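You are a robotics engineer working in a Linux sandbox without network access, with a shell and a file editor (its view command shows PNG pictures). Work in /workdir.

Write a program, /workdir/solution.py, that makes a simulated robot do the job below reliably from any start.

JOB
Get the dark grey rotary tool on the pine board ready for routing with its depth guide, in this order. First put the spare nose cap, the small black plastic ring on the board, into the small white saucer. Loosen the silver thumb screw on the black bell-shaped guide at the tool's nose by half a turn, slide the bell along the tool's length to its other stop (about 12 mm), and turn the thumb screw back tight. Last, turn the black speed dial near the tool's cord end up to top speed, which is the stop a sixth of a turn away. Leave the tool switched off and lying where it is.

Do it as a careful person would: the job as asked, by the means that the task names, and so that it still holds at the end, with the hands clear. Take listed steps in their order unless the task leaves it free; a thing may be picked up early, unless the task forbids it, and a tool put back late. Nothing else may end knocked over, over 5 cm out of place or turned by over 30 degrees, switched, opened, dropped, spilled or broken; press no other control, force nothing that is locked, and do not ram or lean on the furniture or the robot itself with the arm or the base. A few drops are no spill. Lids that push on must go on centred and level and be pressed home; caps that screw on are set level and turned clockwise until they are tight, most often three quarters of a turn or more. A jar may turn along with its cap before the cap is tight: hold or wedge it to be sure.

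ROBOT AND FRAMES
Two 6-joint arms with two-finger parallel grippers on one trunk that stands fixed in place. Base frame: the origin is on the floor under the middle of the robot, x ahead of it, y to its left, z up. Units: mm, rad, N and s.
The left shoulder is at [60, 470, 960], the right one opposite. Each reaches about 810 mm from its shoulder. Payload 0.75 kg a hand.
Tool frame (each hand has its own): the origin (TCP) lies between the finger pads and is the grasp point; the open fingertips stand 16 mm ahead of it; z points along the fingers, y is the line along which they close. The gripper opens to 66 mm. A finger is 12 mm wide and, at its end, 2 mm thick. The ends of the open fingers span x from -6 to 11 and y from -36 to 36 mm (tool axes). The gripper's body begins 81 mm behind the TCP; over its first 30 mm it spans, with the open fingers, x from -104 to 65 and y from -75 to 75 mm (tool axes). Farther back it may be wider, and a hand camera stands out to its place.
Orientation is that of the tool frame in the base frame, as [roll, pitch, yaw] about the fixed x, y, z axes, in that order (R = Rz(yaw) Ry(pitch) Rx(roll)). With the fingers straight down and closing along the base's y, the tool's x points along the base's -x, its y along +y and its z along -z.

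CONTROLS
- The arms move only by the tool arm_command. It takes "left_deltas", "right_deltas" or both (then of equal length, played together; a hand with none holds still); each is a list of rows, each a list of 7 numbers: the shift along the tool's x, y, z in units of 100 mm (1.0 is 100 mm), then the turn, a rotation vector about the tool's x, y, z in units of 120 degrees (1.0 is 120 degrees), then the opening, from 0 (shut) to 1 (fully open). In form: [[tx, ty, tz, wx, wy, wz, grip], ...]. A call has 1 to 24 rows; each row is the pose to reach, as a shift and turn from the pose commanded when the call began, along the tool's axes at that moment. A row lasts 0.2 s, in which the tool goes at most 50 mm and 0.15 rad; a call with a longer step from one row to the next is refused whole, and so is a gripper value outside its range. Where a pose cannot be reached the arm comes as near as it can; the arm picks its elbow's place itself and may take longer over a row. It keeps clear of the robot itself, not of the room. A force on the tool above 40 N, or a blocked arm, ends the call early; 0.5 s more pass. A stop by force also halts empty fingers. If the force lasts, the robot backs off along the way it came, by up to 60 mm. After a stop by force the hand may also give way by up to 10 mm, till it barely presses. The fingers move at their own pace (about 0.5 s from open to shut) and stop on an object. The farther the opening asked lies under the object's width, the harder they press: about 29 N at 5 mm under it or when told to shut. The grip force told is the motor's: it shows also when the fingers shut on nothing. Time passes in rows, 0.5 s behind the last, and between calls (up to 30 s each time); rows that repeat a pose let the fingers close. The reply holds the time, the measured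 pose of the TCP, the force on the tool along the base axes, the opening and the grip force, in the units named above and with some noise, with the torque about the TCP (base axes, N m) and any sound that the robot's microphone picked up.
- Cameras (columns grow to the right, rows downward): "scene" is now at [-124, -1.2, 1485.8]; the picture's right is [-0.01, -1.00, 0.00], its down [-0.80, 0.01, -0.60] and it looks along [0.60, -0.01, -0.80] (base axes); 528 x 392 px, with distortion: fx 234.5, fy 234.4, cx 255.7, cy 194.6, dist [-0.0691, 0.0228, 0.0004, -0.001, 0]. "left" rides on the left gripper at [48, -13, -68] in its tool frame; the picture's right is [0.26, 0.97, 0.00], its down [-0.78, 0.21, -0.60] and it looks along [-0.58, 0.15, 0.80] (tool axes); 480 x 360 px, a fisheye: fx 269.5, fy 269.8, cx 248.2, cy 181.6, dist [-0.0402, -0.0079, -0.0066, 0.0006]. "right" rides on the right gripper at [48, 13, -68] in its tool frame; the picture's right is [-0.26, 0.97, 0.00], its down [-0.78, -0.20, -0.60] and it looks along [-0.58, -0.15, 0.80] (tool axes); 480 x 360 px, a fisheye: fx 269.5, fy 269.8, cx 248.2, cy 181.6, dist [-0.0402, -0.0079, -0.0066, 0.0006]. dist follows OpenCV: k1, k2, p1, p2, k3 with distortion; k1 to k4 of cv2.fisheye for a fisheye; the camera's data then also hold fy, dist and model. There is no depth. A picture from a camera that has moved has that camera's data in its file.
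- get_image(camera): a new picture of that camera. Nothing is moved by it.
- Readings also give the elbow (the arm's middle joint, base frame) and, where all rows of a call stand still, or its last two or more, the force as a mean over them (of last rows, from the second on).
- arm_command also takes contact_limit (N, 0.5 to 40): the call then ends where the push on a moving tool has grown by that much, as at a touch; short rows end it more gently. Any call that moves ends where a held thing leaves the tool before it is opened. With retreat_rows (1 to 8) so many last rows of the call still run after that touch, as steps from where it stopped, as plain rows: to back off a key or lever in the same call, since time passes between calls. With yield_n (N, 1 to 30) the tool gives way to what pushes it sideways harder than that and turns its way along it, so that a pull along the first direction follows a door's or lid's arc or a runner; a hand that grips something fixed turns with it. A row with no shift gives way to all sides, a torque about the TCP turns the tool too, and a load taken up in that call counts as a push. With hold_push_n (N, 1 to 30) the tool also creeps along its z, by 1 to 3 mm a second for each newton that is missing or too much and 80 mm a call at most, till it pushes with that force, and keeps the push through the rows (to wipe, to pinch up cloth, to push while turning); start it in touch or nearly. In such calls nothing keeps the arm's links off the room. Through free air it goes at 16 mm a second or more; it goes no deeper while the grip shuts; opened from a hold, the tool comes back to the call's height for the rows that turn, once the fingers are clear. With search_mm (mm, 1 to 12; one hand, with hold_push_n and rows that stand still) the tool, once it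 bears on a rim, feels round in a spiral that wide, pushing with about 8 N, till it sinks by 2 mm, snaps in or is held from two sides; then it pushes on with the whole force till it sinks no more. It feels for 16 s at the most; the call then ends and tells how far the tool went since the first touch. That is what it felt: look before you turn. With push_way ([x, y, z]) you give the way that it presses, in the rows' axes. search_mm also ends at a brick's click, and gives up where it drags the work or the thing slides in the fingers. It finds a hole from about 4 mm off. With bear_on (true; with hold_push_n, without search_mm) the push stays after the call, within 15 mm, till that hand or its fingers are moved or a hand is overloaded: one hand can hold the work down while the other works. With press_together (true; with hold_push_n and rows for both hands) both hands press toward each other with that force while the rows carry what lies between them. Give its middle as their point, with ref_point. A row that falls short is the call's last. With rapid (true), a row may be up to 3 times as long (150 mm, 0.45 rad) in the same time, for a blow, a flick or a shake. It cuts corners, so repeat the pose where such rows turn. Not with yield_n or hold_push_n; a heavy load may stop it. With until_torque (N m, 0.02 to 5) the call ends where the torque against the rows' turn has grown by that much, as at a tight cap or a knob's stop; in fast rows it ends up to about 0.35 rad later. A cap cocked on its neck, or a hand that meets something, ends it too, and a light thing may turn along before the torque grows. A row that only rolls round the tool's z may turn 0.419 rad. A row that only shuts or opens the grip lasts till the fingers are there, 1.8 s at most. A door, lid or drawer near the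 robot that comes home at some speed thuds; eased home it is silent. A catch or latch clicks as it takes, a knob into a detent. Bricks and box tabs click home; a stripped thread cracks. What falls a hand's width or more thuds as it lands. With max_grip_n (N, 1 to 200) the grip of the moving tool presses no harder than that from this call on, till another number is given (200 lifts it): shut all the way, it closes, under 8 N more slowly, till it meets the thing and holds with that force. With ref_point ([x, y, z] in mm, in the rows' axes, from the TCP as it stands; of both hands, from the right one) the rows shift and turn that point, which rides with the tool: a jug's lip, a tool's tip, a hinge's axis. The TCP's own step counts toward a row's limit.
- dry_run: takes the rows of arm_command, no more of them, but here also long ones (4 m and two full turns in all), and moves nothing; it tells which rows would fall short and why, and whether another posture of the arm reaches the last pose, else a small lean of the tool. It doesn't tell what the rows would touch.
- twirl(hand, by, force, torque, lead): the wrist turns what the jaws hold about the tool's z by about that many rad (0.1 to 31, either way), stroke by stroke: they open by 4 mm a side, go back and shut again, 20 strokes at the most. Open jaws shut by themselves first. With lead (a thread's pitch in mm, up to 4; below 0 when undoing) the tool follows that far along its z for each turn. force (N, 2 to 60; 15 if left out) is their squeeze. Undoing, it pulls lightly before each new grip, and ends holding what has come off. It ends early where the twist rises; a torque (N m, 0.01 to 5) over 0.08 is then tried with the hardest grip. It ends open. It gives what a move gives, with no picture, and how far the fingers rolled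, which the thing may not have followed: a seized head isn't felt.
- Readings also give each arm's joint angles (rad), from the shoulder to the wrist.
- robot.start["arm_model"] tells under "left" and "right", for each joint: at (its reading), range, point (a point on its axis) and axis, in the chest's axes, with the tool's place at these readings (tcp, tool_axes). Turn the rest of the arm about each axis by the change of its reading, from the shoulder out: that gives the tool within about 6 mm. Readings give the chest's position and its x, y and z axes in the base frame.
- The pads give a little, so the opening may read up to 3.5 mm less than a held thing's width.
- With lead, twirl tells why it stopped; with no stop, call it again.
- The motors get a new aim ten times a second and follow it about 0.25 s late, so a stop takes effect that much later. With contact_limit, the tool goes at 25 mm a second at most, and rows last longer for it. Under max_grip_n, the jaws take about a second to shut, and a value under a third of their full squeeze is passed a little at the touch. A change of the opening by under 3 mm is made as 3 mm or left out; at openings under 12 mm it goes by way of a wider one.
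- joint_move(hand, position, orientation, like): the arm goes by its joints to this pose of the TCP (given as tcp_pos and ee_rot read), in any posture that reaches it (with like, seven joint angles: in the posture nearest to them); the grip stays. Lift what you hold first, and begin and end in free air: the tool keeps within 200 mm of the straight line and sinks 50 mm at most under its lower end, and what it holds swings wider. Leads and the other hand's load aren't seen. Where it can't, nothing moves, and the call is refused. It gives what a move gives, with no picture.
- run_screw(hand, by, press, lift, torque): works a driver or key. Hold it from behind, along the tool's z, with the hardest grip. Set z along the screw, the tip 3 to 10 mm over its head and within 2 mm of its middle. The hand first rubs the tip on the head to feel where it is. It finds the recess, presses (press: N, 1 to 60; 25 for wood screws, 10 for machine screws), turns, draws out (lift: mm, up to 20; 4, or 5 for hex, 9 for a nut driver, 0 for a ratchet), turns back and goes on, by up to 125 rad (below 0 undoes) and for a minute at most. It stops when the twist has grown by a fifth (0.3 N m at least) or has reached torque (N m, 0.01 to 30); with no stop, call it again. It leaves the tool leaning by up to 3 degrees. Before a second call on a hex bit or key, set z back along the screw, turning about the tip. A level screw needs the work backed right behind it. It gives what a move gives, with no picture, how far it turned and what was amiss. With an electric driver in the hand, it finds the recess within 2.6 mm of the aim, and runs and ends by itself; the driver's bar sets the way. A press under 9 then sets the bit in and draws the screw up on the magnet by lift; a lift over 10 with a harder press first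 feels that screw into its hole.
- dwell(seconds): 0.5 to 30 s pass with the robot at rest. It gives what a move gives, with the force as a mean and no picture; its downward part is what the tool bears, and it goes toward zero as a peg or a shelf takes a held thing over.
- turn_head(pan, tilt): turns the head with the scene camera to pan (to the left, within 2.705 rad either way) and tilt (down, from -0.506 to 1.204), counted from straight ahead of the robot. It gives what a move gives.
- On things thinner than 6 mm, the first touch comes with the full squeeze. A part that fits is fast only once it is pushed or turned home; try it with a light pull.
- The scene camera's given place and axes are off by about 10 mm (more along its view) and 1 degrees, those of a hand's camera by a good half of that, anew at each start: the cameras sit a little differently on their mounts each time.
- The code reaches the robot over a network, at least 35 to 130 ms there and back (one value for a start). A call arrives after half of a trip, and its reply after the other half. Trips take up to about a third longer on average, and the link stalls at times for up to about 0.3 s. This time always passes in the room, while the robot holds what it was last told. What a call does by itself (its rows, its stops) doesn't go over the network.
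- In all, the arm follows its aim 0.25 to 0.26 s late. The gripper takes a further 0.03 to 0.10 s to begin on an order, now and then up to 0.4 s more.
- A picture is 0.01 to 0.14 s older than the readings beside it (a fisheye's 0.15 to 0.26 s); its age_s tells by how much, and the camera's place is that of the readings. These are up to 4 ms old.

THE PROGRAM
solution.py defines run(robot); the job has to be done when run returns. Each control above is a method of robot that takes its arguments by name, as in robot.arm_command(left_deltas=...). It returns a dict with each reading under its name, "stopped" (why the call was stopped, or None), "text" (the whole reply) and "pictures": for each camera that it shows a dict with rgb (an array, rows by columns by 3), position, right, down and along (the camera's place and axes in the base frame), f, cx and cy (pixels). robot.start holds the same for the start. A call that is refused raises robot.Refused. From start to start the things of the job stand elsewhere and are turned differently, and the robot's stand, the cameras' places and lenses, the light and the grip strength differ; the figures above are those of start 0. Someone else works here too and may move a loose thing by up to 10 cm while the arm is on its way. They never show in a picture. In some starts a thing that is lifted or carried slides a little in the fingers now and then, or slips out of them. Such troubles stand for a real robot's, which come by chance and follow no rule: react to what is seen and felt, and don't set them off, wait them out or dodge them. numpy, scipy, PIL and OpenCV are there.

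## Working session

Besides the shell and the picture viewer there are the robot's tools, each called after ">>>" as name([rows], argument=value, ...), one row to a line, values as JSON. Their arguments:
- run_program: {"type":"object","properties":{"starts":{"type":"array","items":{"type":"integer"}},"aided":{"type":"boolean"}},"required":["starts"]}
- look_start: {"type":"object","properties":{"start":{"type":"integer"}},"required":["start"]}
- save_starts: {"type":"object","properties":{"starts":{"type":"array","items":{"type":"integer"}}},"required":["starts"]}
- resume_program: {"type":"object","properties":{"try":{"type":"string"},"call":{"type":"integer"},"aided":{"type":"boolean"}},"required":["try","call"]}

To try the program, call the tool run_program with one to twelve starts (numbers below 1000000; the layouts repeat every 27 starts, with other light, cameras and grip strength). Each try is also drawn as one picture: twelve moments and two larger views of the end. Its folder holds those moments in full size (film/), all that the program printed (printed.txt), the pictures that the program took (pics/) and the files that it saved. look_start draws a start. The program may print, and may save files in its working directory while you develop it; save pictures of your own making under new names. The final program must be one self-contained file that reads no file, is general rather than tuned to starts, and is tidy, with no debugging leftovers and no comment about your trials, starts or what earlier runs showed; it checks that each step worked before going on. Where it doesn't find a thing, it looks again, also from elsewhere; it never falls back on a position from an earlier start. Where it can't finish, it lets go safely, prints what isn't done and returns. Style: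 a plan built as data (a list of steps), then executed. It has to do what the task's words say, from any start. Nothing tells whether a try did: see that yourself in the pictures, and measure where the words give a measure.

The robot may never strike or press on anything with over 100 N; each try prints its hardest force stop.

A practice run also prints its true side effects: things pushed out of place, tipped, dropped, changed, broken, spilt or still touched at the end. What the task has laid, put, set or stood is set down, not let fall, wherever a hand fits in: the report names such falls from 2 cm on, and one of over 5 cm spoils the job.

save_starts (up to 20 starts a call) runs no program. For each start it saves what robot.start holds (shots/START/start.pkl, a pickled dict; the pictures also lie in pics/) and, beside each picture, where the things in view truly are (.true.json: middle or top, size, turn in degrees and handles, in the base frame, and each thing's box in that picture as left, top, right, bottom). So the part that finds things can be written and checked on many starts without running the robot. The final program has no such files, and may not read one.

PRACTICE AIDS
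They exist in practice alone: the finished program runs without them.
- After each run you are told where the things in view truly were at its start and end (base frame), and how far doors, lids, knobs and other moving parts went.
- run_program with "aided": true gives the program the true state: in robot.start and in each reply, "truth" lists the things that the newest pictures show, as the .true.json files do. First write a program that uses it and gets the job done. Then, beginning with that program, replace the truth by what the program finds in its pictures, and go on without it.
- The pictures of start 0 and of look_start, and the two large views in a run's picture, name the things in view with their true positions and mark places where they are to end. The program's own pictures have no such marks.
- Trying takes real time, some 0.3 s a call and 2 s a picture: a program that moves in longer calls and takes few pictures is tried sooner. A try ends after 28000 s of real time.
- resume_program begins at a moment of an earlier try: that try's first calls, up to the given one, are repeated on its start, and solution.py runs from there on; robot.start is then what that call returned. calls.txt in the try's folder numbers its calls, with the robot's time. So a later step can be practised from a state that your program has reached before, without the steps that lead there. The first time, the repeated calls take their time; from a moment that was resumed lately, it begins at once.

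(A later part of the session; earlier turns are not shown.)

>>> run_program(starts=[32,17,40,41,42,43], aided=true)

```text
start 32: the program ran to its end; ended at 396 s after 235 calls; force stops 0; side effects: none; picture: runs/026_start32/film.png
truly, at the start (base frame, mm): nose cap middle [515.0, -76.0, 786.0], turned 90.0 degrees; oil saucer middle [369.0, 29.0, 794.0], turned 174.0 degrees; depth guide bell middle [460.0, 10.0, 812.0], slid to -0.0 (shut 0.0, open 12.0); rotary tool speed dial middle [460.0, 173.0, 835.0], turned to 120.0 degrees (shut 0.0, open 180.0); rotary tool power switch middle [460.0, 139.0, 834.0], slid to 0.0 (shut 0.0, open 13.0); rotary tool middle [460.0, 136.0, 805.0], turned -180.0 degrees; depth guide middle [460.0, 29.0, 808.0], turned -180.0 degrees; pine board middle [437.0, 83.0, 769.0], turned 104.0 degrees; collet wrench middle [410.0, -87.0, 780.0], turned 99.0 degrees; spiral cutting bit middle [459.0, -58.0, 780.0], turned 163.0 degrees; disc grinding stone middle [478.0, -84.0, 785.0], turned -74.0 degrees
truly, at the end (base frame, mm): nose cap middle [369.0, 31.0, 794.0], turned 122.0 degrees; oil saucer middle [369.0, 29.0, 794.0], turned 174.0 degrees; depth guide bell middle [449.0, -2.0, 812.0], slid to 12.0 (shut 0.0, open 12.0); rotary tool speed dial middle [455.0, 172.0, 836.0], turned to 180.0 degrees (shut 0.0, open 180.0); rotary tool middle [454.0, 135.0, 806.0], turned 178.0 degrees; collet wrench middle [410.0, -87.0, 780.0], turned 99.0 degrees; shaft lock button middle [451.0, 56.0, 825.0], slid to -0.0 (shut 0.0, open 3.0); pine board middle [437.0, 83.0, 769.0], turned 104.0 degrees; disc grinding stone middle [478.0, -84.0, 785.0], turned -74.0 degrees; sanding drum middle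 [700.0, -460.0, 786.0], turned 90.0 degrees
truly, parts that move: depth guide bell slides from 0 (shut) to 12 (open) mm: -0 at the start, -0 to 12 on the way, 12 at the end; rotary tool speed dial turns from 0 (shut) to 180 (open) degrees: 120 at the start, 119.8 to 180 on the way, 180 at the end; rotary tool power switch slides from 0 (shut) to 13 (open) mm: 0 at the start, 0 to 0 on the way, -0 at the end; depth guide thumb screw turns from 0 (shut) to 180 (open) degrees: 0 at the start, 0 to 180 on the way, 1.4 at the end; shaft lock button slides from 0 (shut) to 3 (open) mm: -0 at the start, -0 to -0 on the way, -0 at the end; collet nut turns from 0 (shut) to 180 (open) degrees: 0 at the start, 0 to 0 on the way, 0 at the end; rotary tool spindle turns from 0 (shut) to 360 (open) degrees: 0 at the start, 0 to 0 on the way, -0 at the end
......................................................................................................................................................................................................................................................................................................................................................................................................................................................................................................................................................................................................................................................................................................................................................................................................................................................................................................................................................................................................................................................................................................................................................................................................................................................................................................................................................................................................................................................................................................................................................................................................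.............................................................................................................................................................................................................................................................................................................................................................................................................................................................................................................................................................................................................................................................................................................................................................................................................................................................................................................................................................................................

start 17: the program ran to its end; ended at 400 s after 244 calls; force stops 0; side effects: none; picture: runs/026_start17/film.png
truly, at the start (base frame, mm): nose cap middle [615.0, -76.0, 786.0], turned 90.0 degrees; oil saucer middle [457.0, 109.0, 794.0], turned 130.0 degrees; depth guide bell middle [560.0, 10.0, 812.0], slid to -0.0 (shut 0.0, open 12.0); rotary tool speed dial middle [560.0, 173.0, 835.0], turned to 120.0 degrees (shut 0.0, open 180.0); rotary tool power switch middle [560.0, 139.0, 834.0], slid to 0.0 (shut 0.0, open 13.0); rotary tool middle [560.0, 136.0, 805.0], turned -180.0 degrees; pine board middle [537.0, 83.0, 769.0], turned 104.0 degrees; depth guide middle [560.0, 29.0, 808.0], turned -180.0 degrees; router bit middle [560.0, 11.0, 809.0], turned -180.0 degrees; collet wrench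 middle [510.0, -87.0, 780.0], turned 99.0 degrees
truly, at the end (base frame, mm): nose cap middle [465.0, 109.0, 794.0], turned 114.0 degrees; oil saucer middle [458.0, 104.0, 794.0], turned 132.0 degrees; depth guide thumb screw middle [557.0, 15.0, 838.0], turned to 0.1 degrees (shut 0.0, open 180.0); depth guide bell middle [557.0, -1.0, 812.0], slid to 12.0 (shut 0.0, open 12.0); rotary tool speed dial middle [559.0, 173.0, 836.0], turned to 180.0 degrees (shut 0.0, open 180.0); rotary tool power switch middle [559.0, 139.0, 835.0], slid to -0.0 (shut 0.0, open 13.0); rotary tool middle [558.0, 136.0, 806.0], turned 179.0 degrees; collet wrench middle [510.0, -87.0, 780.0], turned 99.0 degrees
truly, parts that move: depth guide bell slides from 0 (shut) to 12 (open) mm: -0 at the start, -0 to 12 on the way, 12 at the end; rotary tool speed dial turns from 0 (shut) to 180 (open) degrees: 120 at the start, 120 to 180 on the way, 180 at the end; rotary tool power switch slides from 0 (shut) to 13 (open) mm: 0 at the start, 0 to 0 on the way, -0 at the end; depth guide thumb screw turns from 0 (shut) to 180 (open) degrees: 0 at the start, 0 to 180 on the way, 0.1 at the end; shaft lock button slides from 0 (shut) to 3 (open) mm: -0 at the start, -0 to -0 on the way, -0 at the end; collet nut turns from 0 (shut) to 180 (open) degrees: 0 at the start, 0 to 0 on the way, 0 at the end; rotary tool spindle turns from 0 (shut) to 360 (open) degrees: 0 at the start, 0 to 0 on the way, -0 at the end
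................................................................................................................................................................................................................................................................................................................................................................................................................................................................................................................................................................................................................................................................................................................................................................................................................................................................................................................................................................................................................................................................................................................................................................................................................................................................................................................................................................................................................................................................................................................................................................................................................................................................................................................................................................................................................................................................................................................................................................................................................................................................................................................................................................................................................................................................................................................................................................................................................................................................................................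...................................................................................................

start 40: the program ran to its end; ended at 605 s after 367 calls; force stops 0; side effects: none; picture: runs/026_start40/film.png
truly, at the start (base frame, mm): nose cap middle [565.0, -126.0, 786.0], turned 90.0 degrees; oil saucer middle [421.0, 2.0, 794.0], turned -76.0 degrees; depth guide bell middle [510.0, -40.0, 812.0], slid to -0.0 (shut 0.0, open 12.0); rotary tool speed dial middle [510.0, 123.0, 835.0], turned to 120.0 degrees (shut 0.0, open 180.0); rotary tool power switch middle [510.0, 89.0, 834.0], slid to 0.0 (shut 0.0, open 13.0); rotary tool middle [510.0, 86.0, 805.0], turned -180.0 degrees; pine board middle [487.0, 33.0, 769.0], turned 104.0 degrees; depth guide middle [510.0, -21.0, 808.0], turned -180.0 degrees; collet wrench middle [460.0, -137.0, 780.0], turned 99.0 degrees; disc grinding stone middle [528.0, -134.0, 785.0], turned -74.0 degrees
truly, at the end (base frame, mm): nose cap middle [422.0, 4.0, 794.0], turned 113.0 degrees; oil saucer middle [421.0, 2.0, 794.0], turned -76.0 degrees; depth guide bell middle [507.0, -56.0, 812.0], slid to 12.0 (shut 0.0, open 12.0); rotary tool speed dial middle [509.0, 118.0, 836.0], turned to 180.0 degrees (shut 0.0, open 180.0); collet wrench middle [460.0, -137.0, 780.0], turned 99.0 degrees; rotary tool middle [509.0, 81.0, 806.0], turned 179.0 degrees
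truly, parts that move: depth guide bell slides from 0 (shut) to 12 (open) mm: -0 at the start, -0 to 12 on the way, 12 at the end; rotary tool speed dial turns from 0 (shut) to 180 (open) degrees: 120 at the start, 118.3 to 180 on the way, 180 at the end; rotary tool power switch slides from 0 (shut) to 13 (open) mm: 0 at the start, 0 to 0 on the way, -0 at the end; depth guide thumb screw turns from 0 (shut) to 180 (open) degrees: 0 at the start, 0 to 180 on the way, 0 at the end; shaft lock button slides from 0 (shut) to 3 (open) mm: -0 at the start, -0 to -0 on the way, -0 at the end; collet nut turns from 0 (shut) to 180 (open) degrees: 0 at the start, 0 to 0 on the way, 0 at the end; rotary tool spindle turns from 0 (shut) to 360 (open) degrees: 0 at the start, 0 to 0 on the way, -0 at the end
.....................................................................................................................................................................................................................................................................................................................................................................................................................................................................................................................................................................................................................................................................................................................................................................................................................................................................................................................................................................................................................................................................................................................................................................................................................................................................................................................................................................................................................................................................................................................................................................................................................................................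..............................................................................................................................................................................................................................................................................................................................................................................................................................................................................................................................................................................................................................................................................................................................................................................................................................................................................................................................................

start 41: the program ran to its end; ended at 407 s after 240 calls; force stops 0; side effects: none; picture: runs/026_start41/film.png
truly, at the start (base frame, mm): nose cap middle [565.0, -76.0, 786.0], turned 90.0 degrees; oil saucer middle [415.0, 47.0, 794.0], turned 94.0 degrees; depth guide bell middle [510.0, 11.0, 812.0], slid to -0.0 (shut 0.0, open 12.0); rotary tool speed dial middle [510.0, 173.0, 835.0], turned to 120.0 degrees (shut 0.0, open 180.0); collet wrench middle [460.0, -87.0, 780.0], turned 99.0 degrees; rotary tool power switch middle [510.0, 139.0, 834.0], slid to 0.0 (shut 0.0, open 13.0); disc grinding stone middle [528.0, -84.0, 785.0], turned -74.0 degrees; rotary tool middle [510.0, 136.0, 805.0], turned -180.0 degrees; depth guide middle [510.0, 29.0, 808.0], turned -180.0 degrees; pine board middle [487.0, 83.0, 769.0], turned 104.0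 degrees
truly, at the end (base frame, mm): nose cap middle [415.0, 48.0, 794.0], turned 129.0 degrees; oil saucer middle [415.0, 47.0, 794.0], turned 94.0 degrees; depth guide thumb screw middle [502.0, 15.0, 838.0], turned to 0.1 degrees (shut 0.0, open 180.0); depth guide bell middle [501.0, -2.0, 812.0], slid to 12.0 (shut 0.0, open 12.0); rotary tool speed dial middle [505.0, 172.0, 836.0], turned to 180.0 degrees (shut 0.0, open 180.0); rotary tool power switch middle [504.0, 138.0, 835.0], slid to -0.0 (shut 0.0, open 13.0); rotary tool middle [504.0, 136.0, 806.0], turned 179.0 degrees; collet wrench middle [460.0, -87.0, 780.0], turned 99.0 degrees; shaft lock button middle [503.0, 56.0, 825.0], slid to -0.0 (shut 0.0, open 3.0)
truly, parts that move: depth guide bell slides from 0 (shut) to 12 (open) mm: -0 at the start, -0 to 12 on the way, 12 at the end; rotary tool speed dial turns from 0 (shut) to 180 (open) degrees: 120 at the start, 120 to 180 on the way, 180 at the end; rotary tool power switch slides from 0 (shut) to 13 (open) mm: 0 at the start, 0 to 0 on the way, -0 at the end; depth guide thumb screw turns from 0 (shut) to 180 (open) degrees: 0 at the start, 0 to 180 on the way, 0.1 at the end; shaft lock button slides from 0 (shut) to 3 (open) mm: -0 at the start, -0 to -0 on the way, -0 at the end; collet nut turns from 0 (shut) to 180 (open) degrees: 0 at the start, 0 to 0 on the way, 0 at the end; rotary tool spindle turns from 0 (shut) to 360 (open) degrees: 0 at the start, 0 to 0 on the way, 0 at the end
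................................................................................................................................................................................................................................................................................................................................................................................................................................................................................................................................................................................................................................................................................................................................................................................................................................................................................................................................................................................................................................................................................................................................................................................................................................................................................................................................................................................................................................................................................................................................................................................................................................................................................................................................................................................................................................................................................................................................................................................................................................................................................................................................................................................................................................................................................................................................................................................................................................................................................................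...................................................................................................

start 42: the program ran to its end; ended at 407 s after 239 calls; force stops 0; side effects: none; picture: runs/026_start42/film.png
truly, at the start (base frame, mm): nose cap middle [565.0, -76.0, 786.0], turned 90.0 degrees; oil saucer middle [397.0, 142.0, 794.0], turned -123.0 degrees; depth guide bell middle [510.0, 10.0, 812.0], slid to -0.0 (shut 0.0, open 12.0); rotary tool speed dial middle [510.0, 173.0, 835.0], turned to 120.0 degrees (shut 0.0, open 180.0); rotary tool power switch middle [510.0, 139.0, 834.0], slid to 0.0 (shut 0.0, open 13.0); rotary tool middle [510.0, 136.0, 805.0], turned -180.0 degrees; depth guide middle [510.0, 29.0, 808.0], turned -180.0 degrees; pine board middle [487.0, 83.0, 769.0], turned 104.0 degrees; collet wrench middle [460.0, -87.0, 780.0], turned 99.0 degrees
truly, at the end (base frame, mm): nose cap middle [391.0, 147.0, 794.0], turned 138.0 degrees; oil saucer middle [391.0, 141.0, 794.0], turned -121.0 degrees; depth guide bell middle [509.0, -3.0, 812.0], slid to 12.0 (shut 0.0, open 12.0); rotary tool speed dial middle [507.0, 171.0, 836.0], turned to 180.0 degrees (shut 0.0, open 180.0); rotary tool middle [508.0, 134.0, 806.0], turned -180.0 degrees; collet wrench middle [460.0, -87.0, 780.0], turned 99.0 degrees; shaft lock button middle [508.0, 55.0, 825.0], slid to -0.0 (shut 0.0, open 3.0); pine board middle [487.0, 82.0, 769.0], turned 104.0 degrees
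truly, parts that move: depth guide bell slides from 0 (shut) to 12 (open) mm: -0 at the start, -0 to 12 on the way, 12 at the end; rotary tool speed dial turns from 0 (shut) to 180 (open) degrees: 120 at the start, 119.9 to 180 on the way, 180 at the end; rotary tool power switch slides from 0 (shut) to 13 (open) mm: 0 at the start, 0 to 0 on the way, -0 at the end; depth guide thumb screw turns from 0 (shut) to 180 (open) degrees: 0 at the start, 0 to 180 on the way, 0.2 at the end; shaft lock button slides from 0 (shut) to 3 (open) mm: -0 at the start, -0 to -0 on the way, -0 at the end; collet nut turns from 0 (shut) to 180 (open) degrees: 0 at the start, 0 to 0 on the way, 0 at the end; rotary tool spindle turns from 0 (shut) to 360 (open) degrees: 0 at the start, 0 to 0 on the way, 0 at the end
....................................................................................................................................................................................................................................................................................................................................................................................................................................................................................................................................................................................................................................................................................................................................................................................................................................................................................................................................................................................................................................................................................................................................................................................................................................................................................................................................................................................................................................................................................................................................................................................................................................................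...............................................................................................................................................................................................................................................................................................................................................................................................................................................................................................................................................................................................................................................................................................................................................................................................................................................................................................................................................

start 43: the program ran to its end; ended at 406 s after 252 calls; force stops 0; side effects: none; picture: runs/026_start43/film.png
truly, at the start (base frame, mm): nose cap middle [565.0, -76.0, 786.0], turned 90.0 degrees; oil saucer middle [406.0, 103.0, 794.0], turned -105.0 degrees; depth guide bell middle [510.0, 10.0, 812.0], slid to -0.0 (shut 0.0, open 12.0); rotary tool speed dial middle [510.0, 173.0, 835.0], turned to 120.0 degrees (shut 0.0, open 180.0); rotary tool power switch middle [510.0, 139.0, 834.0], slid to 0.0 (shut 0.0, open 13.0); rotary tool middle [510.0, 136.0, 805.0], turned -180.0 degrees; pine board middle [487.0, 83.0, 769.0], turned 104.0 degrees; depth guide middle [510.0, 29.0, 808.0], turned -180.0 degrees; spiral cutting bit middle [509.0, -58.0, 780.0], turned 163.0 degrees; collet wrench middle [460.0, -87.0, 780.0], turned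 99.0 degrees; rotary tool plug middle [735.0, -550.0, 808.0], turned 90.0 degrees
truly, at the end (base frame, mm): nose cap middle [403.0, 111.0, 794.0], turned 140.0 degrees; oil saucer middle [404.0, 106.0, 794.0], turned -97.0 degrees; depth guide bell middle [505.0, -3.0, 812.0], slid to 12.0 (shut 0.0, open 12.0); rotary tool speed dial middle [509.0, 172.0, 836.0], turned to 180.0 degrees (shut 0.0, open 180.0); rotary tool power switch middle [508.0, 138.0, 835.0], slid to -0.0 (shut 0.0, open 13.0); rotary tool middle [508.0, 135.0, 806.0], turned 179.0 degrees; collet wrench middle [460.0, -87.0, 780.0], turned 99.0 degrees; shaft lock button middle [506.0, 55.0, 825.0], slid to -0.0 (shut 0.0, open 3.0); pine board middle [487.0, 83.0, 769.0], turned 104.0 degrees
truly, parts that move: depth guide bell slides from 0 (shut) to 12 (open) mm: -0 at the start, -0 to 12 on the way, 12 at the end; rotary tool speed dial turns from 0 (shut) to 180 (open) degrees: 120 at the start, 119.9 to 180 on the way, 180 at the end; rotary tool power switch slides from 0 (shut) to 13 (open) mm: 0 at the start, 0 to 0 on the way, -0 at the end; depth guide thumb screw turns from 0 (shut) to 180 (open) degrees: 0 at the start, 0 to 180 on the way, 0.1 at the end; shaft lock button slides from 0 (shut) to 3 (open) mm: -0 at the start, -0 to -0 on the way, -0 at the end; collet nut turns from 0 (shut) to 180 (open) degrees: 0 at the start, 0 to 0 on the way, 0 at the end; rotary tool spindle turns from 0 (shut) to 360 (open) degrees: 0 at the start, 0 to 0 on the way, 0 at the end
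................................................................................................................................................................................................................................................................................................................................................................................................................................................................................................................................................................................................................................................................................................................................................................................................................................................................................................................................................................................................................................................................................................................................................................................................................................................................................................................................................................................................................................................................................................................................................................................................................................................................................................................................................................................................................................................................................................................................................................................................................................................................................................................................................................................................................................................................................................................................................................................................................................................................................................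...................................................................................................
```

```bash
cd /workdir; ls; grep -E 'Could|STOP|LOST|False|face|==|done' runs/026_start40/printed.txt | cut -c1-200 | head -80
```

```text
an2.py
arm.py
arm_old.py
ba.py
base.py
build.py
cam.py
cm.py
cm2.py
crop.py
dev.py
dev_old.py
e1.py
e10.py
e2.py
e3.py
e4.py
e5.py
e6.py
e7.py
e8.py
e9.py
find.py
find_old.py
fingfit.py
geo.py
h1.py
h2.py
h3.py
hand.py
hand_old.py
job.py
job_old.py
k1.py
k2.py
k3.py
kin.py
last.sh
mk.sh
mont.py
o1.py
o2.py
o3.py
o4.py
om.py
ov.py
pf.py
pf2.py
pics
rig.py
runs
shapes.py
shapes_old.py
shots
sl.py
solution.py
start0
t.py
tab.py
tc.py
tc2.py
tf.py
tl.py
toolG.pkl
toolfit.py
tr.py
ts.py
v
vis.py
vis_old.py
== take the hands clear
== find the rotary tool
== put the nose cap into the saucer
== steady the tool by its body
== loosen the thumb screw
== slide the bell to its other stop
== tighten the thumb screw
== steady the tool by its thumb screw
== turn the speed dial up to its stop
> held False gap 21.0 miss [ 2.4 -2.1 -4.6] ang -20 t 351.3 | screw 0.6 505 -36 838 bell 12.0 dial 120.0 yaw 178.0
> held False gap 20.8 miss [ 0.7  1.  -3.5] ang -20 t 358.6 | screw 2.0 505 -36 838 bell 12.0 dial 119.7 yaw 178.0
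  trim False 14 elbow 1.32 lean 21 z [-2.1 -1.6 -1.6 -1.6 -1.6 -1.5 -1.6 -1.6 -1.7 -1.6 -1.7 -1.7 -1.7 -1.7 -1.7] [-0.5  1.1 -1.7]
> held False gap 25.0 miss [ 3.   1.5 -1.7] ang -20 t 379.6 | screw 3.5 505 -36 838 bell 12.0 dial 119.6 yaw 177.0
Could not turn the speed dial up to its stop: the fingers got no good hold of the speed dial.
== take the hands clear
== find the rotary tool
== steady the tool by its body
== steady the tool by its thumb screw
== turn the speed dial up to its stop
> held False gap 20.8 miss [ 3.8 -3.3 -4.5] ang -20 t 498.0 | screw 0.2 506 -37 838 bell 12.0 dial 119.3 yaw 178.0
> held False gap 25.0 miss [ 2.4  2.1 -1.6] ang -20 t 517.0 | screw 1.4 507 -38 838 bell 12.0 dial 119.1 yaw 178.0
> held False gap 20.8 miss [ 2.9 -2.3 -2.8] ang -20 t 522.9 | screw 1.4 507 -38 838 bell 12.0 dial 118.3 yaw 178.0
> face 30.0 t 540.1 | screw 0.0 507 -38 838 bell 12.0 dial 152.0 yaw 179.0
> held False gap 22.7 miss [ 1.7  1.3 -2.3] ang -20 t 556.9 | screw 1.3 506 -38 838 bell 12.0 dial 151.7 yaw 178.0
> held False gap 24.8 miss [ 3.1  1.4 -1.4] ang -20 t 569.1 | screw 2.6 506 -38 838 bell 12.0 dial 151.6 yaw 178.0
> face 60.0 t 588.3 | screw -0.0 506 -39 838 bell 12.0 dial 180.0 yaw 179.0
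== take the hands clear
All steps are done.
```

```bash
cd /workdir; cat mk.sh; wc -l geo.py vis.py hand.py shapes.py find.py arm.py job.py dev.py; cat job.py
```

```text
python3 build.py geo.py vis.py hand.py shapes.py find.py arm.py job.py ${1-dev.py}
   70 geo.py
  195 vis.py
   61 hand.py
  138 shapes.py
  134 find.py
  294 arm.py
  454 job.py
   82 dev.py
 1428 total
from arm import *

# A part of the rotary tool that a hand takes: its grip point in the tool's frame, its width,
# whether it rides on the bell, the point of the hand that goes there, and the hand's least lean.
Part = namedtuple("Part", "name point width rides own lean")
TOOL_BODY = Part("tool's body", np.array([-125, 0, 0.0]), 51.0, 0, np.array([3, 0, 5.0]), 0.44)
THUMB_SCREW = Part("thumb screw", np.array([0, 0, 30.7]), 14.6, 1, np.array([5, 0, 13.5]), 0.44)
SPEED_DIAL = Part("speed dial", np.array([DIAL[0], 0, 31.0]), 21.6, 0, np.array([4.3, 0, 13.5]), 0.26)

CAP_PINCH, PINCH_HEIGHT = np.array([4, 0, FINGER_TIP - 5]), 9.5
SAUCER_DEPTH = 22.0
STROKE = 0.9
# The clockwise twist that keeps the thumb screw tight while a hand steadies the tool by it.
SNUG = -0.12


class RotaryTool:
    """What is known of the rotary tool: its pose as it was last seen, and how far the bell is slid out."""

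    def __init__(self, pose):
        self.pose, self.slide = pose, 0.0

    @property
    def nose(self):
        return self.pose[:3, 0]

    def own(self, part):
        return part.point + part.rides * self.slide * NOSE

    def place(self, part):
        return carry(self.pose, self.own(part))

    def on_board(self, x, y, height):
        """The place beside the tool at x and y of its frame, some height over the board."""
        return np.r_[carry(self.pose, [x, y, 0])[:2], self.pose[2, 3] - AXIS_HEIGHT + height]

    def covers(self, picture, place):
        """Whether the line of sight to a place meets the tool or passes close by it."""
        sight = place + np.arange(0, 120, 3)[:, None, None] * unit(picture.pose[:3, 3] - place)
        return inside_tool(carry(invert(self.pose), sight + 16 * compass_rose(8)), self.slide).any()

    def take_best(self, fits, least):
        """Goes by the best of some fits, if it meets at least a share of the tool's edges."""
        fits = [found for found in fits if found[0].share() >= least]
        if fits:
            _, self.pose, self.slide = max(fits, key=lambda found: found[0].share())
        return bool(fits)

    def search(self, picture, part):
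        """Looks for the tool in a hand's picture, up to a hand's width from where it is expected."""
        poses = [self.pose, *tool_candidates(picture, self.on_board(-75, 0, AXIS_HEIGHT), 130)[:3]]
        fits = [fit_tool(picture, pose, (0, BELL_TRAVEL), self.own(part), 12, (-0.08, 0, 0.08)) for pose in poses]
        return self.take_best([fit_tool(picture, pose, [slide], self.own(part), 5) for _, pose, slide in fits], 0.58)

    def see(self, arm, part, doubt=5.0, slides=None):
        """Measures the tool anew with a hand's camera, and gives the picture."""
        picture = arm.look()
        fits = [fit_tool(picture, self.pose, slides or [self.slide], self.own(part), doubt)]
        if fits[0][0].share() < 0.6:
            fits.append(fit_tool(picture, self.pose, (0, 6, BELL_TRAVEL), self.own(part), doubt + 4))
        if not self.take_best(fits, 0.45):
            raise Trouble(f"the {arm.side} camera lost sight of the rotary tool")
        return picture

    def approach(self, arm, part, twist=0.0, lean_way=1):
        """Brings the open fingers round a part, measuring it on the way; gives the hand's axes."""
        arm.calibrate(self.place(part))
        axes = arm.chain.posture(part.own, self.place(part), twist, lean_way * LEANS[LEANS >= part.lean])
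        if axes is None:
            raise Trouble(f"the {part.name} is out of reach")
        for height in (120, 55, 25, 11, 4):
            place = self.place(part) + height * unit(UP - axes[:, 2])
            arm.move(hand_at(axes, part.own, place), pace=2 + 0.2 * height)
            if height <= 100:
                self.see(arm, part, doubt=3 + 0.07 * height)
            elif not self.search(arm.look(), part):
                raise Trouble("the rotary tool is not where it was")
            arm.opening = min(part.width + 15, FULL_GAP)
        return axes


class Knob:
    """A knob on the tool, worked by a hand that swings about the knob's axis. Angles count counter-clockwise."""

    GIVE = 0.3

    def __init__(self, tool, arm, part, middle, first):
        """Comes to the knob at the angle first of a swing whose middle has the given twist."""
        self.tool, self.arm, self.part = tool, arm, part
        self.middle = turn(-first * UP) @ tool.approach(arm, part, middle + first)

    @property
    def place(self):
        return self.tool.place(self.part)

    @property
    def pinch(self):
        return carry(self.arm.pose, self.part.own)

    def axes(self, angle):
        """The hand's axes at an angle of the swing, with the fingers closing square to the knob's axis."""
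        axis = self.tool.pose[:3, 2]
        return turn(axis * angle) @ turn(np.cross(UP, axis)) @ self.middle

    @property
    def angle(self):
        closing = self.arm.pose[:3, 1]
        return np.arctan2(closing @ self.axes(np.pi / 2)[:, 1], closing @ self.axes(0)[:, 1])

    def swing(self, angle, first, last):
        """Swings the hand to an angle while the pinch goes from one place to another."""
        count = int(max(abs(angle - self.angle) / 0.06, np.linalg.norm(last - first))) + 3
        orientations = [self.axes(between) for between in np.linspace(self.angle, angle, count)[1:]]
        self.arm.glide(self.part.own, np.linspace(first, last, count)[1:], orientations, self.GIVE)

    def shift(self, distance):
        """Leads the held knob along the tool, toward its nose."""
        self.swing(self.angle, self.pinch, self.pinch + distance * self.tool.nose)

    def twist(self, angle):
        """Turns the fingers on by a small angle from where they hold the knob."""
        orientations = [turn(between * UP) @ self.arm.pose[:3, :3] for between in np.linspace(0, angle, 4)[1:]]
        self.arm.glide(self.part.own, [self.pinch] * 3, orientations, self.GIVE)

    def open_at(self, angle):
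        """Lets go, swings to an angle a little above the knob and looks from there."""
        self.arm.release()
        if abs(angle - self.angle) > 0.1:
            self.swing(angle, self.place + 4 * UP, self.place + 4 * UP)
        return self.tool.see(self.arm, self.part)

    def held(self, slack):
        """Whether the fingers are shut on the knob, within slack (mm) of its grip point's height."""
        self.tool.see(self.arm, self.part)
        miss = self.place - self.pinch
        return -2.6 < self.arm.gap - self.part.width < 0.8 and abs(miss[2]) < slack and np.hypot(*miss[:2]) < 2 * slack

    def take(self, angle, force):
        for _ in range(4):
            self.open_at(angle)
            if self.arm.trim(self.part.own, self.place, self.axes(angle), self.GIVE, (1.0, 1.8, 1.5)):
                self.arm.grip(force)
                if self.held(2.6):
                    return
        raise Trouble(f"the fingers got no good hold of the {self.part.name}")

    def stroke(self, angle, force, pull=0.0):
        """Turns the knob in one grip, first drawing it along the tool by pull; tells how far the fingers took it."""
        self.open_at(angle / 2)
        end = self.place + pull * self.tool.nose
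        self.take(-angle / 2, force)
        first, start = self.angle, self.pinch + pull * self.tool.nose
        if pull:
            self.shift(pull)
        self.swing(angle / 2, start, end)
        return abs(self.angle - first) if self.held(4.0) else 0.0

    def turn_to_stop(self, angle, pull=0.0):
        """Turns the knob to a stop that is this angle away, and on till the fingers have slid on it for a stroke."""
        turned = 0.0
        for _ in range(9):
            turned += self.stroke(np.sign(angle) * STROKE, 25, pull * (turned < 0.7 * abs(angle)))
            if turned > abs(angle) + STROKE:
                return
        raise Trouble(f"the fingers keep slipping off the {self.part.name}")


class Porter:
    """One hand's work with the loose things on the board."""

    def __init__(self, tool, arm, scene):
        self.tool, self.arm, self.scene = tool, arm, scene
        self.foot = self.origin = self.lean = None

    def look(self):
        picture = self.arm.look()
        if self.foot is not None:
            middle = picture.pixels_of(carry(self.arm.pose, self.foot) + CAP.height * UP)
            cv2.circle(picture.hidden, np.int32(middle).tolist(), 50, 1, -1)
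        return picture

    def hints(self, thing):
        """Where to look for a thing: where the head's camera sees its like, then all round the tool."""
        seen = thing.candidates(self.scene, self.tool.on_board(-40, 0, thing.height), 300)
        return [*seen[:3], *(self.tool.on_board(x, 0, thing.height) for x in (90, -110))]

    def sightings(self, thing, hints):
        """Looks at each hint from a few sides; yields each sighting of the thing with the picture that shows it."""
        for hint in hints:
            outward = heading(self.arm.chain.bearing(hint))
            for shift in (-10, -90, 60):
                if self.arm.hover(hint + shift * outward, 120):
                    picture = self.look()
                    guesses = thing.candidates(picture, hint, 130)
                    seen = thing.recognise(picture, [at for at in guesses if not self.tool.covers(picture, at)])
                    if seen:
                        yield seen, picture
        raise Trouble(f"the {thing.name} was not found within reach")

    def find_saucer(self, hints):
        """A sighting of the saucer, and whether the cap lies in it."""
        saucer, picture = next(self.sightings(SAUCER, hints))
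        return saucer, bool(CAP.candidates(picture, saucer.place + (CAP.height + 3 - SAUCER_DEPTH) * UP, 28))

    def free_twist(self, picture, cap):
        """The hand's twist at which its fingers find most bare wood beside the cap, and meet a tipped cap squarely."""
        zone = grid(np.arange(-18, 9, 2), np.r_[-24:-15:2, 16:25:2], [0])

        def cost(twist):
            axes = turn((self.arm.chain.bearing(cap.place) + twist) * UP)
            wood = picture.sample(picture.warmth, picture.pixels_of(carry(frame(axes, cap.place), zone))).mean()
            return 0.03 * abs(twist) + 0.3 * abs(np.prod(cap.axes[:, 2] @ axes[:, :2])) - wood

        return min(np.linspace(-0.45, 0.45, 11), key=cost)

    def close_in(self, cap, axes):
        """Brings the open fingers round the cap; gives its last sighting, or None where it is not there after all."""
        self.arm.opening = 45.0
        for distance in (70, 28, 7):
            pose = hand_at(axes, CAP_PINCH + [0, 0, distance], cap.foot + PINCH_HEIGHT * UP)
            self.arm.move(pose, pace=3 + 0.2 * distance)
            picture = self.look()
            if distance > 50:
                cap = CAP.recognise(picture, CAP.candidates(picture, cap.place, 25)[:1])
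            else:
                cap = CAP.track(picture, cap, 3 + 0.08 * distance)
            if cap is None:
                self.arm.withdraw()
                break
        return cap

    def pick_cap(self):
        arm = self.arm
        for seen, picture in self.sightings(CAP, self.hints(CAP)):
            axes = arm.chain.posture(CAP_PINCH, seen.place, self.free_twist(picture, seen))
            cap = axes is not None and self.close_in(seen, axes)
            if cap:
                arm.trim(CAP_PINCH, cap.foot + PINCH_HEIGHT * UP, axes, 0.15, (1.5, 2.5, 2.0))
                arm.grip(10)
                self.origin, self.lean, self.foot = cap.foot, arm.lean, carry(invert(arm.pose), cap.foot)
                return self.check_cap()

    def check_cap(self):
        if self.arm.gap < 9:
            self.foot = None
            raise Trouble("the nose cap is not between the fingers")

    def bring(self, place, pace):
        """Takes the underside of the held cap straight to a place, as level as the reach allows."""
        axes = self.arm.chain.posture(self.foot, place, leans=LEANS[LEANS >= self.lean - 0.1])
        if axes is None:
            raise Trouble("the place for the nose cap is out of reach")
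        self.arm.move(hand_at(axes, self.foot, place), pace)
        self.check_cap()

    def carry_over(self, place):
        """Carries the cap low over the board, round the tool's nose, to above a place."""
        height = max(place[2] - 4, self.origin[2] + SAUCER.height) + 17
        start = carry(self.arm.pose, self.foot)
        (x0, y0, _), (x1, y1, _) = carry(invert(self.tool.pose), [start, place])
        if start[2] < height - 2:
            self.arm.move(frame(origin=(height - start[2]) * UP) @ self.arm.pose, pace=5)
        corners = [(100, 75 * np.sign(y)) for x, y in ((x0, y0), (x1, y1)) if y0 * y1 < 0 and x < 80]
        for stop in [*(self.tool.on_board(x, y, 0) for x, y in corners), place]:
            self.bring(np.r_[stop[:2], height], pace=14)

    def let_go(self):
        self.foot = None
        self.arm.release(room=10)
        self.arm.withdraw()

    def lower_into(self, saucer):
        """Sets the held cap on the saucer's floor; tells whether the saucer was still there for it.

        Leaning fingers set it beyond the middle, so that they keep clear of the near rim.
        """
        self.carry_over(saucer.place)
        saucer = SAUCER.track(self.look(), saucer, 6)
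        if saucer:
            spot = saucer.place + heading(self.arm.chain.bearing(saucer.place)) * max(22 * (self.arm.lean - 0.4), 0)
            self.bring(spot + 5 * UP, pace=3)
            self.bring(spot + (2 - SAUCER_DEPTH) * UP, pace=3)
            self.let_go()
        return bool(saucer)

    def put_back(self):
        """Sets a cap that is still held down where it was picked up."""
        if self.foot is not None:
            self.carry_over(self.origin)
            self.bring(self.origin + 2 * UP, pace=3)
            self.let_go()


class Job:
    """The steps of the job. Each checks its own outcome and raises Trouble where that is wrong."""

    def __init__(self, rig):
        self.rig = rig
        self.scene = self.tool = self.porter = self.screw = self.bell_stop = self.first_face = None

    @property
    def hands(self):
        """The arm on the side of the tool's cord, and the one on the side of its nose."""
        return sorted(self.rig.arms, key=lambda arm: arm.chain.shoulder @ self.tool.nose)

    def clear_hands(self):
        for arm in self.rig.arms:
            arm.relax()
        if self.porter:
            self.porter.put_back()
        self.screw = None
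        for arm in self.rig.arms:
            arm.park()

    def find_tool(self):
        ahead = np.array(self.rig.state["chest position"]) + [500, 0, -150]
        for pan in (0.0, 0.3, -0.3):
            self.rig.call("turn_head", pan=pan, tilt=0.95)
            self.scene = Picture(self.rig.photograph("scene"))
            for pose in tool_candidates(self.scene, ahead, 350)[:4:2]:
                self.tool = RotaryTool(pose)
                arm, screw = self.hands[1], self.tool.place(THUMB_SCREW)
                arm.calibrate(screw)
                for distance in (140, 190):
                    if arm.hover(screw, distance) and self.tool.search(arm.look(), THUMB_SCREW):
                        return
                arm.park()
        raise Trouble("the rotary tool was not found")

    def stow_cap(self):
        porter = self.porter = Porter(self.tool, self.hands[1], self.scene)
        saucer, filled = porter.find_saucer(porter.hints(SAUCER))
        if not filled:
            porter.pick_cap()
            if not porter.lower_into(saucer):
                saucer = porter.find_saucer([saucer.place])[0]
                if not porter.lower_into(saucer):
                    raise Trouble("the saucer is not where it was")
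            if not porter.find_saucer([saucer.place])[1]:
                raise Trouble("the nose cap is not in the saucer")

    def hold_tool(self):
        arm, other = self.hands
        other.park()
        twist = wrap(compass(-self.tool.nose) - arm.chain.bearing(self.tool.place(TOOL_BODY)))
        axes = self.tool.approach(arm, TOOL_BODY, twist, lean_way=-1)
        arm.trim(TOOL_BODY.own, self.tool.place(TOOL_BODY), axes, 0.0, (2.0, 6.0, 3.5))
        arm.grip(25)
        if abs(arm.gap - TOOL_BODY.width) > 4:
            raise Trouble("the fingers got no good hold of the tool's body")

    @property
    def side_on(self):
        """The end of the swing round the thumb screw from which the camera sees the bell's side best."""
        bearing = self.hands[1].chain.bearing(self.tool.place(THUMB_SCREW))
        return np.sign(np.cross(self.tool.nose, heading(bearing))[2]) * -STROKE / 2

    def reach_screw(self):
        self.screw = Knob(self.tool, self.hands[1], THUMB_SCREW, 0.0, self.side_on)

    def loosen_screw(self):
        self.reach_screw()
        if self.bell_stop is None:
            self.bell_stop = BELL_TRAVEL if self.measure_slide() < BELL_TRAVEL / 2 else 0.0
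        self.screw.turn_to_stop(np.pi)

    def measure_slide(self):
        self.tool.see(self.screw.arm, THUMB_SCREW, slides=(0, 3, 6, 9, BELL_TRAVEL))
        return self.tool.slide

    def bell_short(self):
        """How far the bell is seen to be from the stop that it is to go to."""
        return abs(self.bell_stop - self.measure_slide())

    @property
    def bell_way(self):
        return 1 if self.bell_stop else -1

    def slide_bell(self):
        screw = self.screw
        screw.take(self.side_on, 25)
        start, angle, way = screw.pinch, screw.angle, self.bell_way * self.tool.nose
        first = self.bell_short()
        for lead in range(5, 26, 5):
            screw.swing(angle, start + (lead - 5) * way, start + lead * way)
            short = self.bell_short()
            if short < 0.7:
                return
            if lead >= 10 and first - short < 1.5:
                break
        if short > 1.5:
            raise Trouble("the bell does not slide to its stop")

    def tighten_screw(self):
        self.screw.turn_to_stop(-np.pi, pull=4.0 * self.bell_way)
        self.screw.arm.relax()
        self.screw.shift(-4.0 * self.bell_way)
        short = self.bell_short()
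        self.screw.arm.relax()
        if short > 1.5:
            raise Trouble("the bell is not fast at its stop")

    def hold_by_screw(self):
        if self.screw is None:
            self.reach_screw()
        self.screw.take(0.15, 25)
        self.screw.twist(SNUG)
        self.hands[0].withdraw()

    def turn_dial(self):
        dial = Knob(self.tool, self.hands[0], SPEED_DIAL, 0.17, 0.0)
        if self.first_face is None:
            self.first_face = dial_face(dial.open_at(0), self.tool.pose)
        turned = 0.0
        for force in (15, 20, 25, 29):
            dial.stroke(0.7, force)
            self.screw.twist(SNUG)
            before, turned = turned, face_turn(self.first_face, dial_face(dial.open_at(0), self.tool.pose)) or 0.0
            if turned > np.radians(50) and (force > 15 and turned > np.radians(56) or turned < before + 0.04):
                return
        raise Trouble("the speed dial is not seen to have turned by a sixth of a turn")


# After trouble in a step the hands are cleared, and the steps in again are done before its next try.
Step = namedtuple("Step", "name action tries again")
CLEAR = Step("take the hands clear", Job.clear_hands, 3, [])
FIND = Step("find the rotary tool", Job.find_tool, 3, [])
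STOW = Step("put the nose cap into the saucer", Job.stow_cap, 6, [FIND])
HOLD = Step("steady the tool by its body", Job.hold_tool, 4, [FIND])
LOOSEN = Step("loosen the thumb screw", Job.loosen_screw, 4, [FIND, HOLD])
SLIDE = Step("slide the bell to its other stop", Job.slide_bell, 3, [FIND, HOLD, LOOSEN])
TIGHTEN = Step("tighten the thumb screw", Job.tighten_screw, 3, [FIND, HOLD, LOOSEN, SLIDE])
ANCHOR = Step("steady the tool by its thumb screw", Job.hold_by_screw, 3, [FIND, HOLD])
SPEED = Step("turn the speed dial up to its stop", Job.turn_dial, 3, [FIND, HOLD, ANCHOR])
PLAN = [CLEAR, FIND, STOW, HOLD, LOOSEN, SLIDE, TIGHTEN, ANCHOR, SPEED, CLEAR]


def run(robot):
    job, todo, troubles = Job(Rig(robot)), list(PLAN), Counter()
    while todo:
        step = todo[0]
        try:
            step.action(job)
            todo.pop(0)
        except Trouble as trouble:
            print(f"Could not {step.name}: {trouble}.")
            troubles[step.name] += 1
            if troubles[step.name] == step.tries:
                break
            todo = [CLEAR, *step.again, *todo] if step is not CLEAR else todo
    if todo:
        with suppress(Trouble):
            job.clear_hands()
    print("Not done: " + "; ".join(step.name for step in todo) if todo else "All steps are done.")
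```

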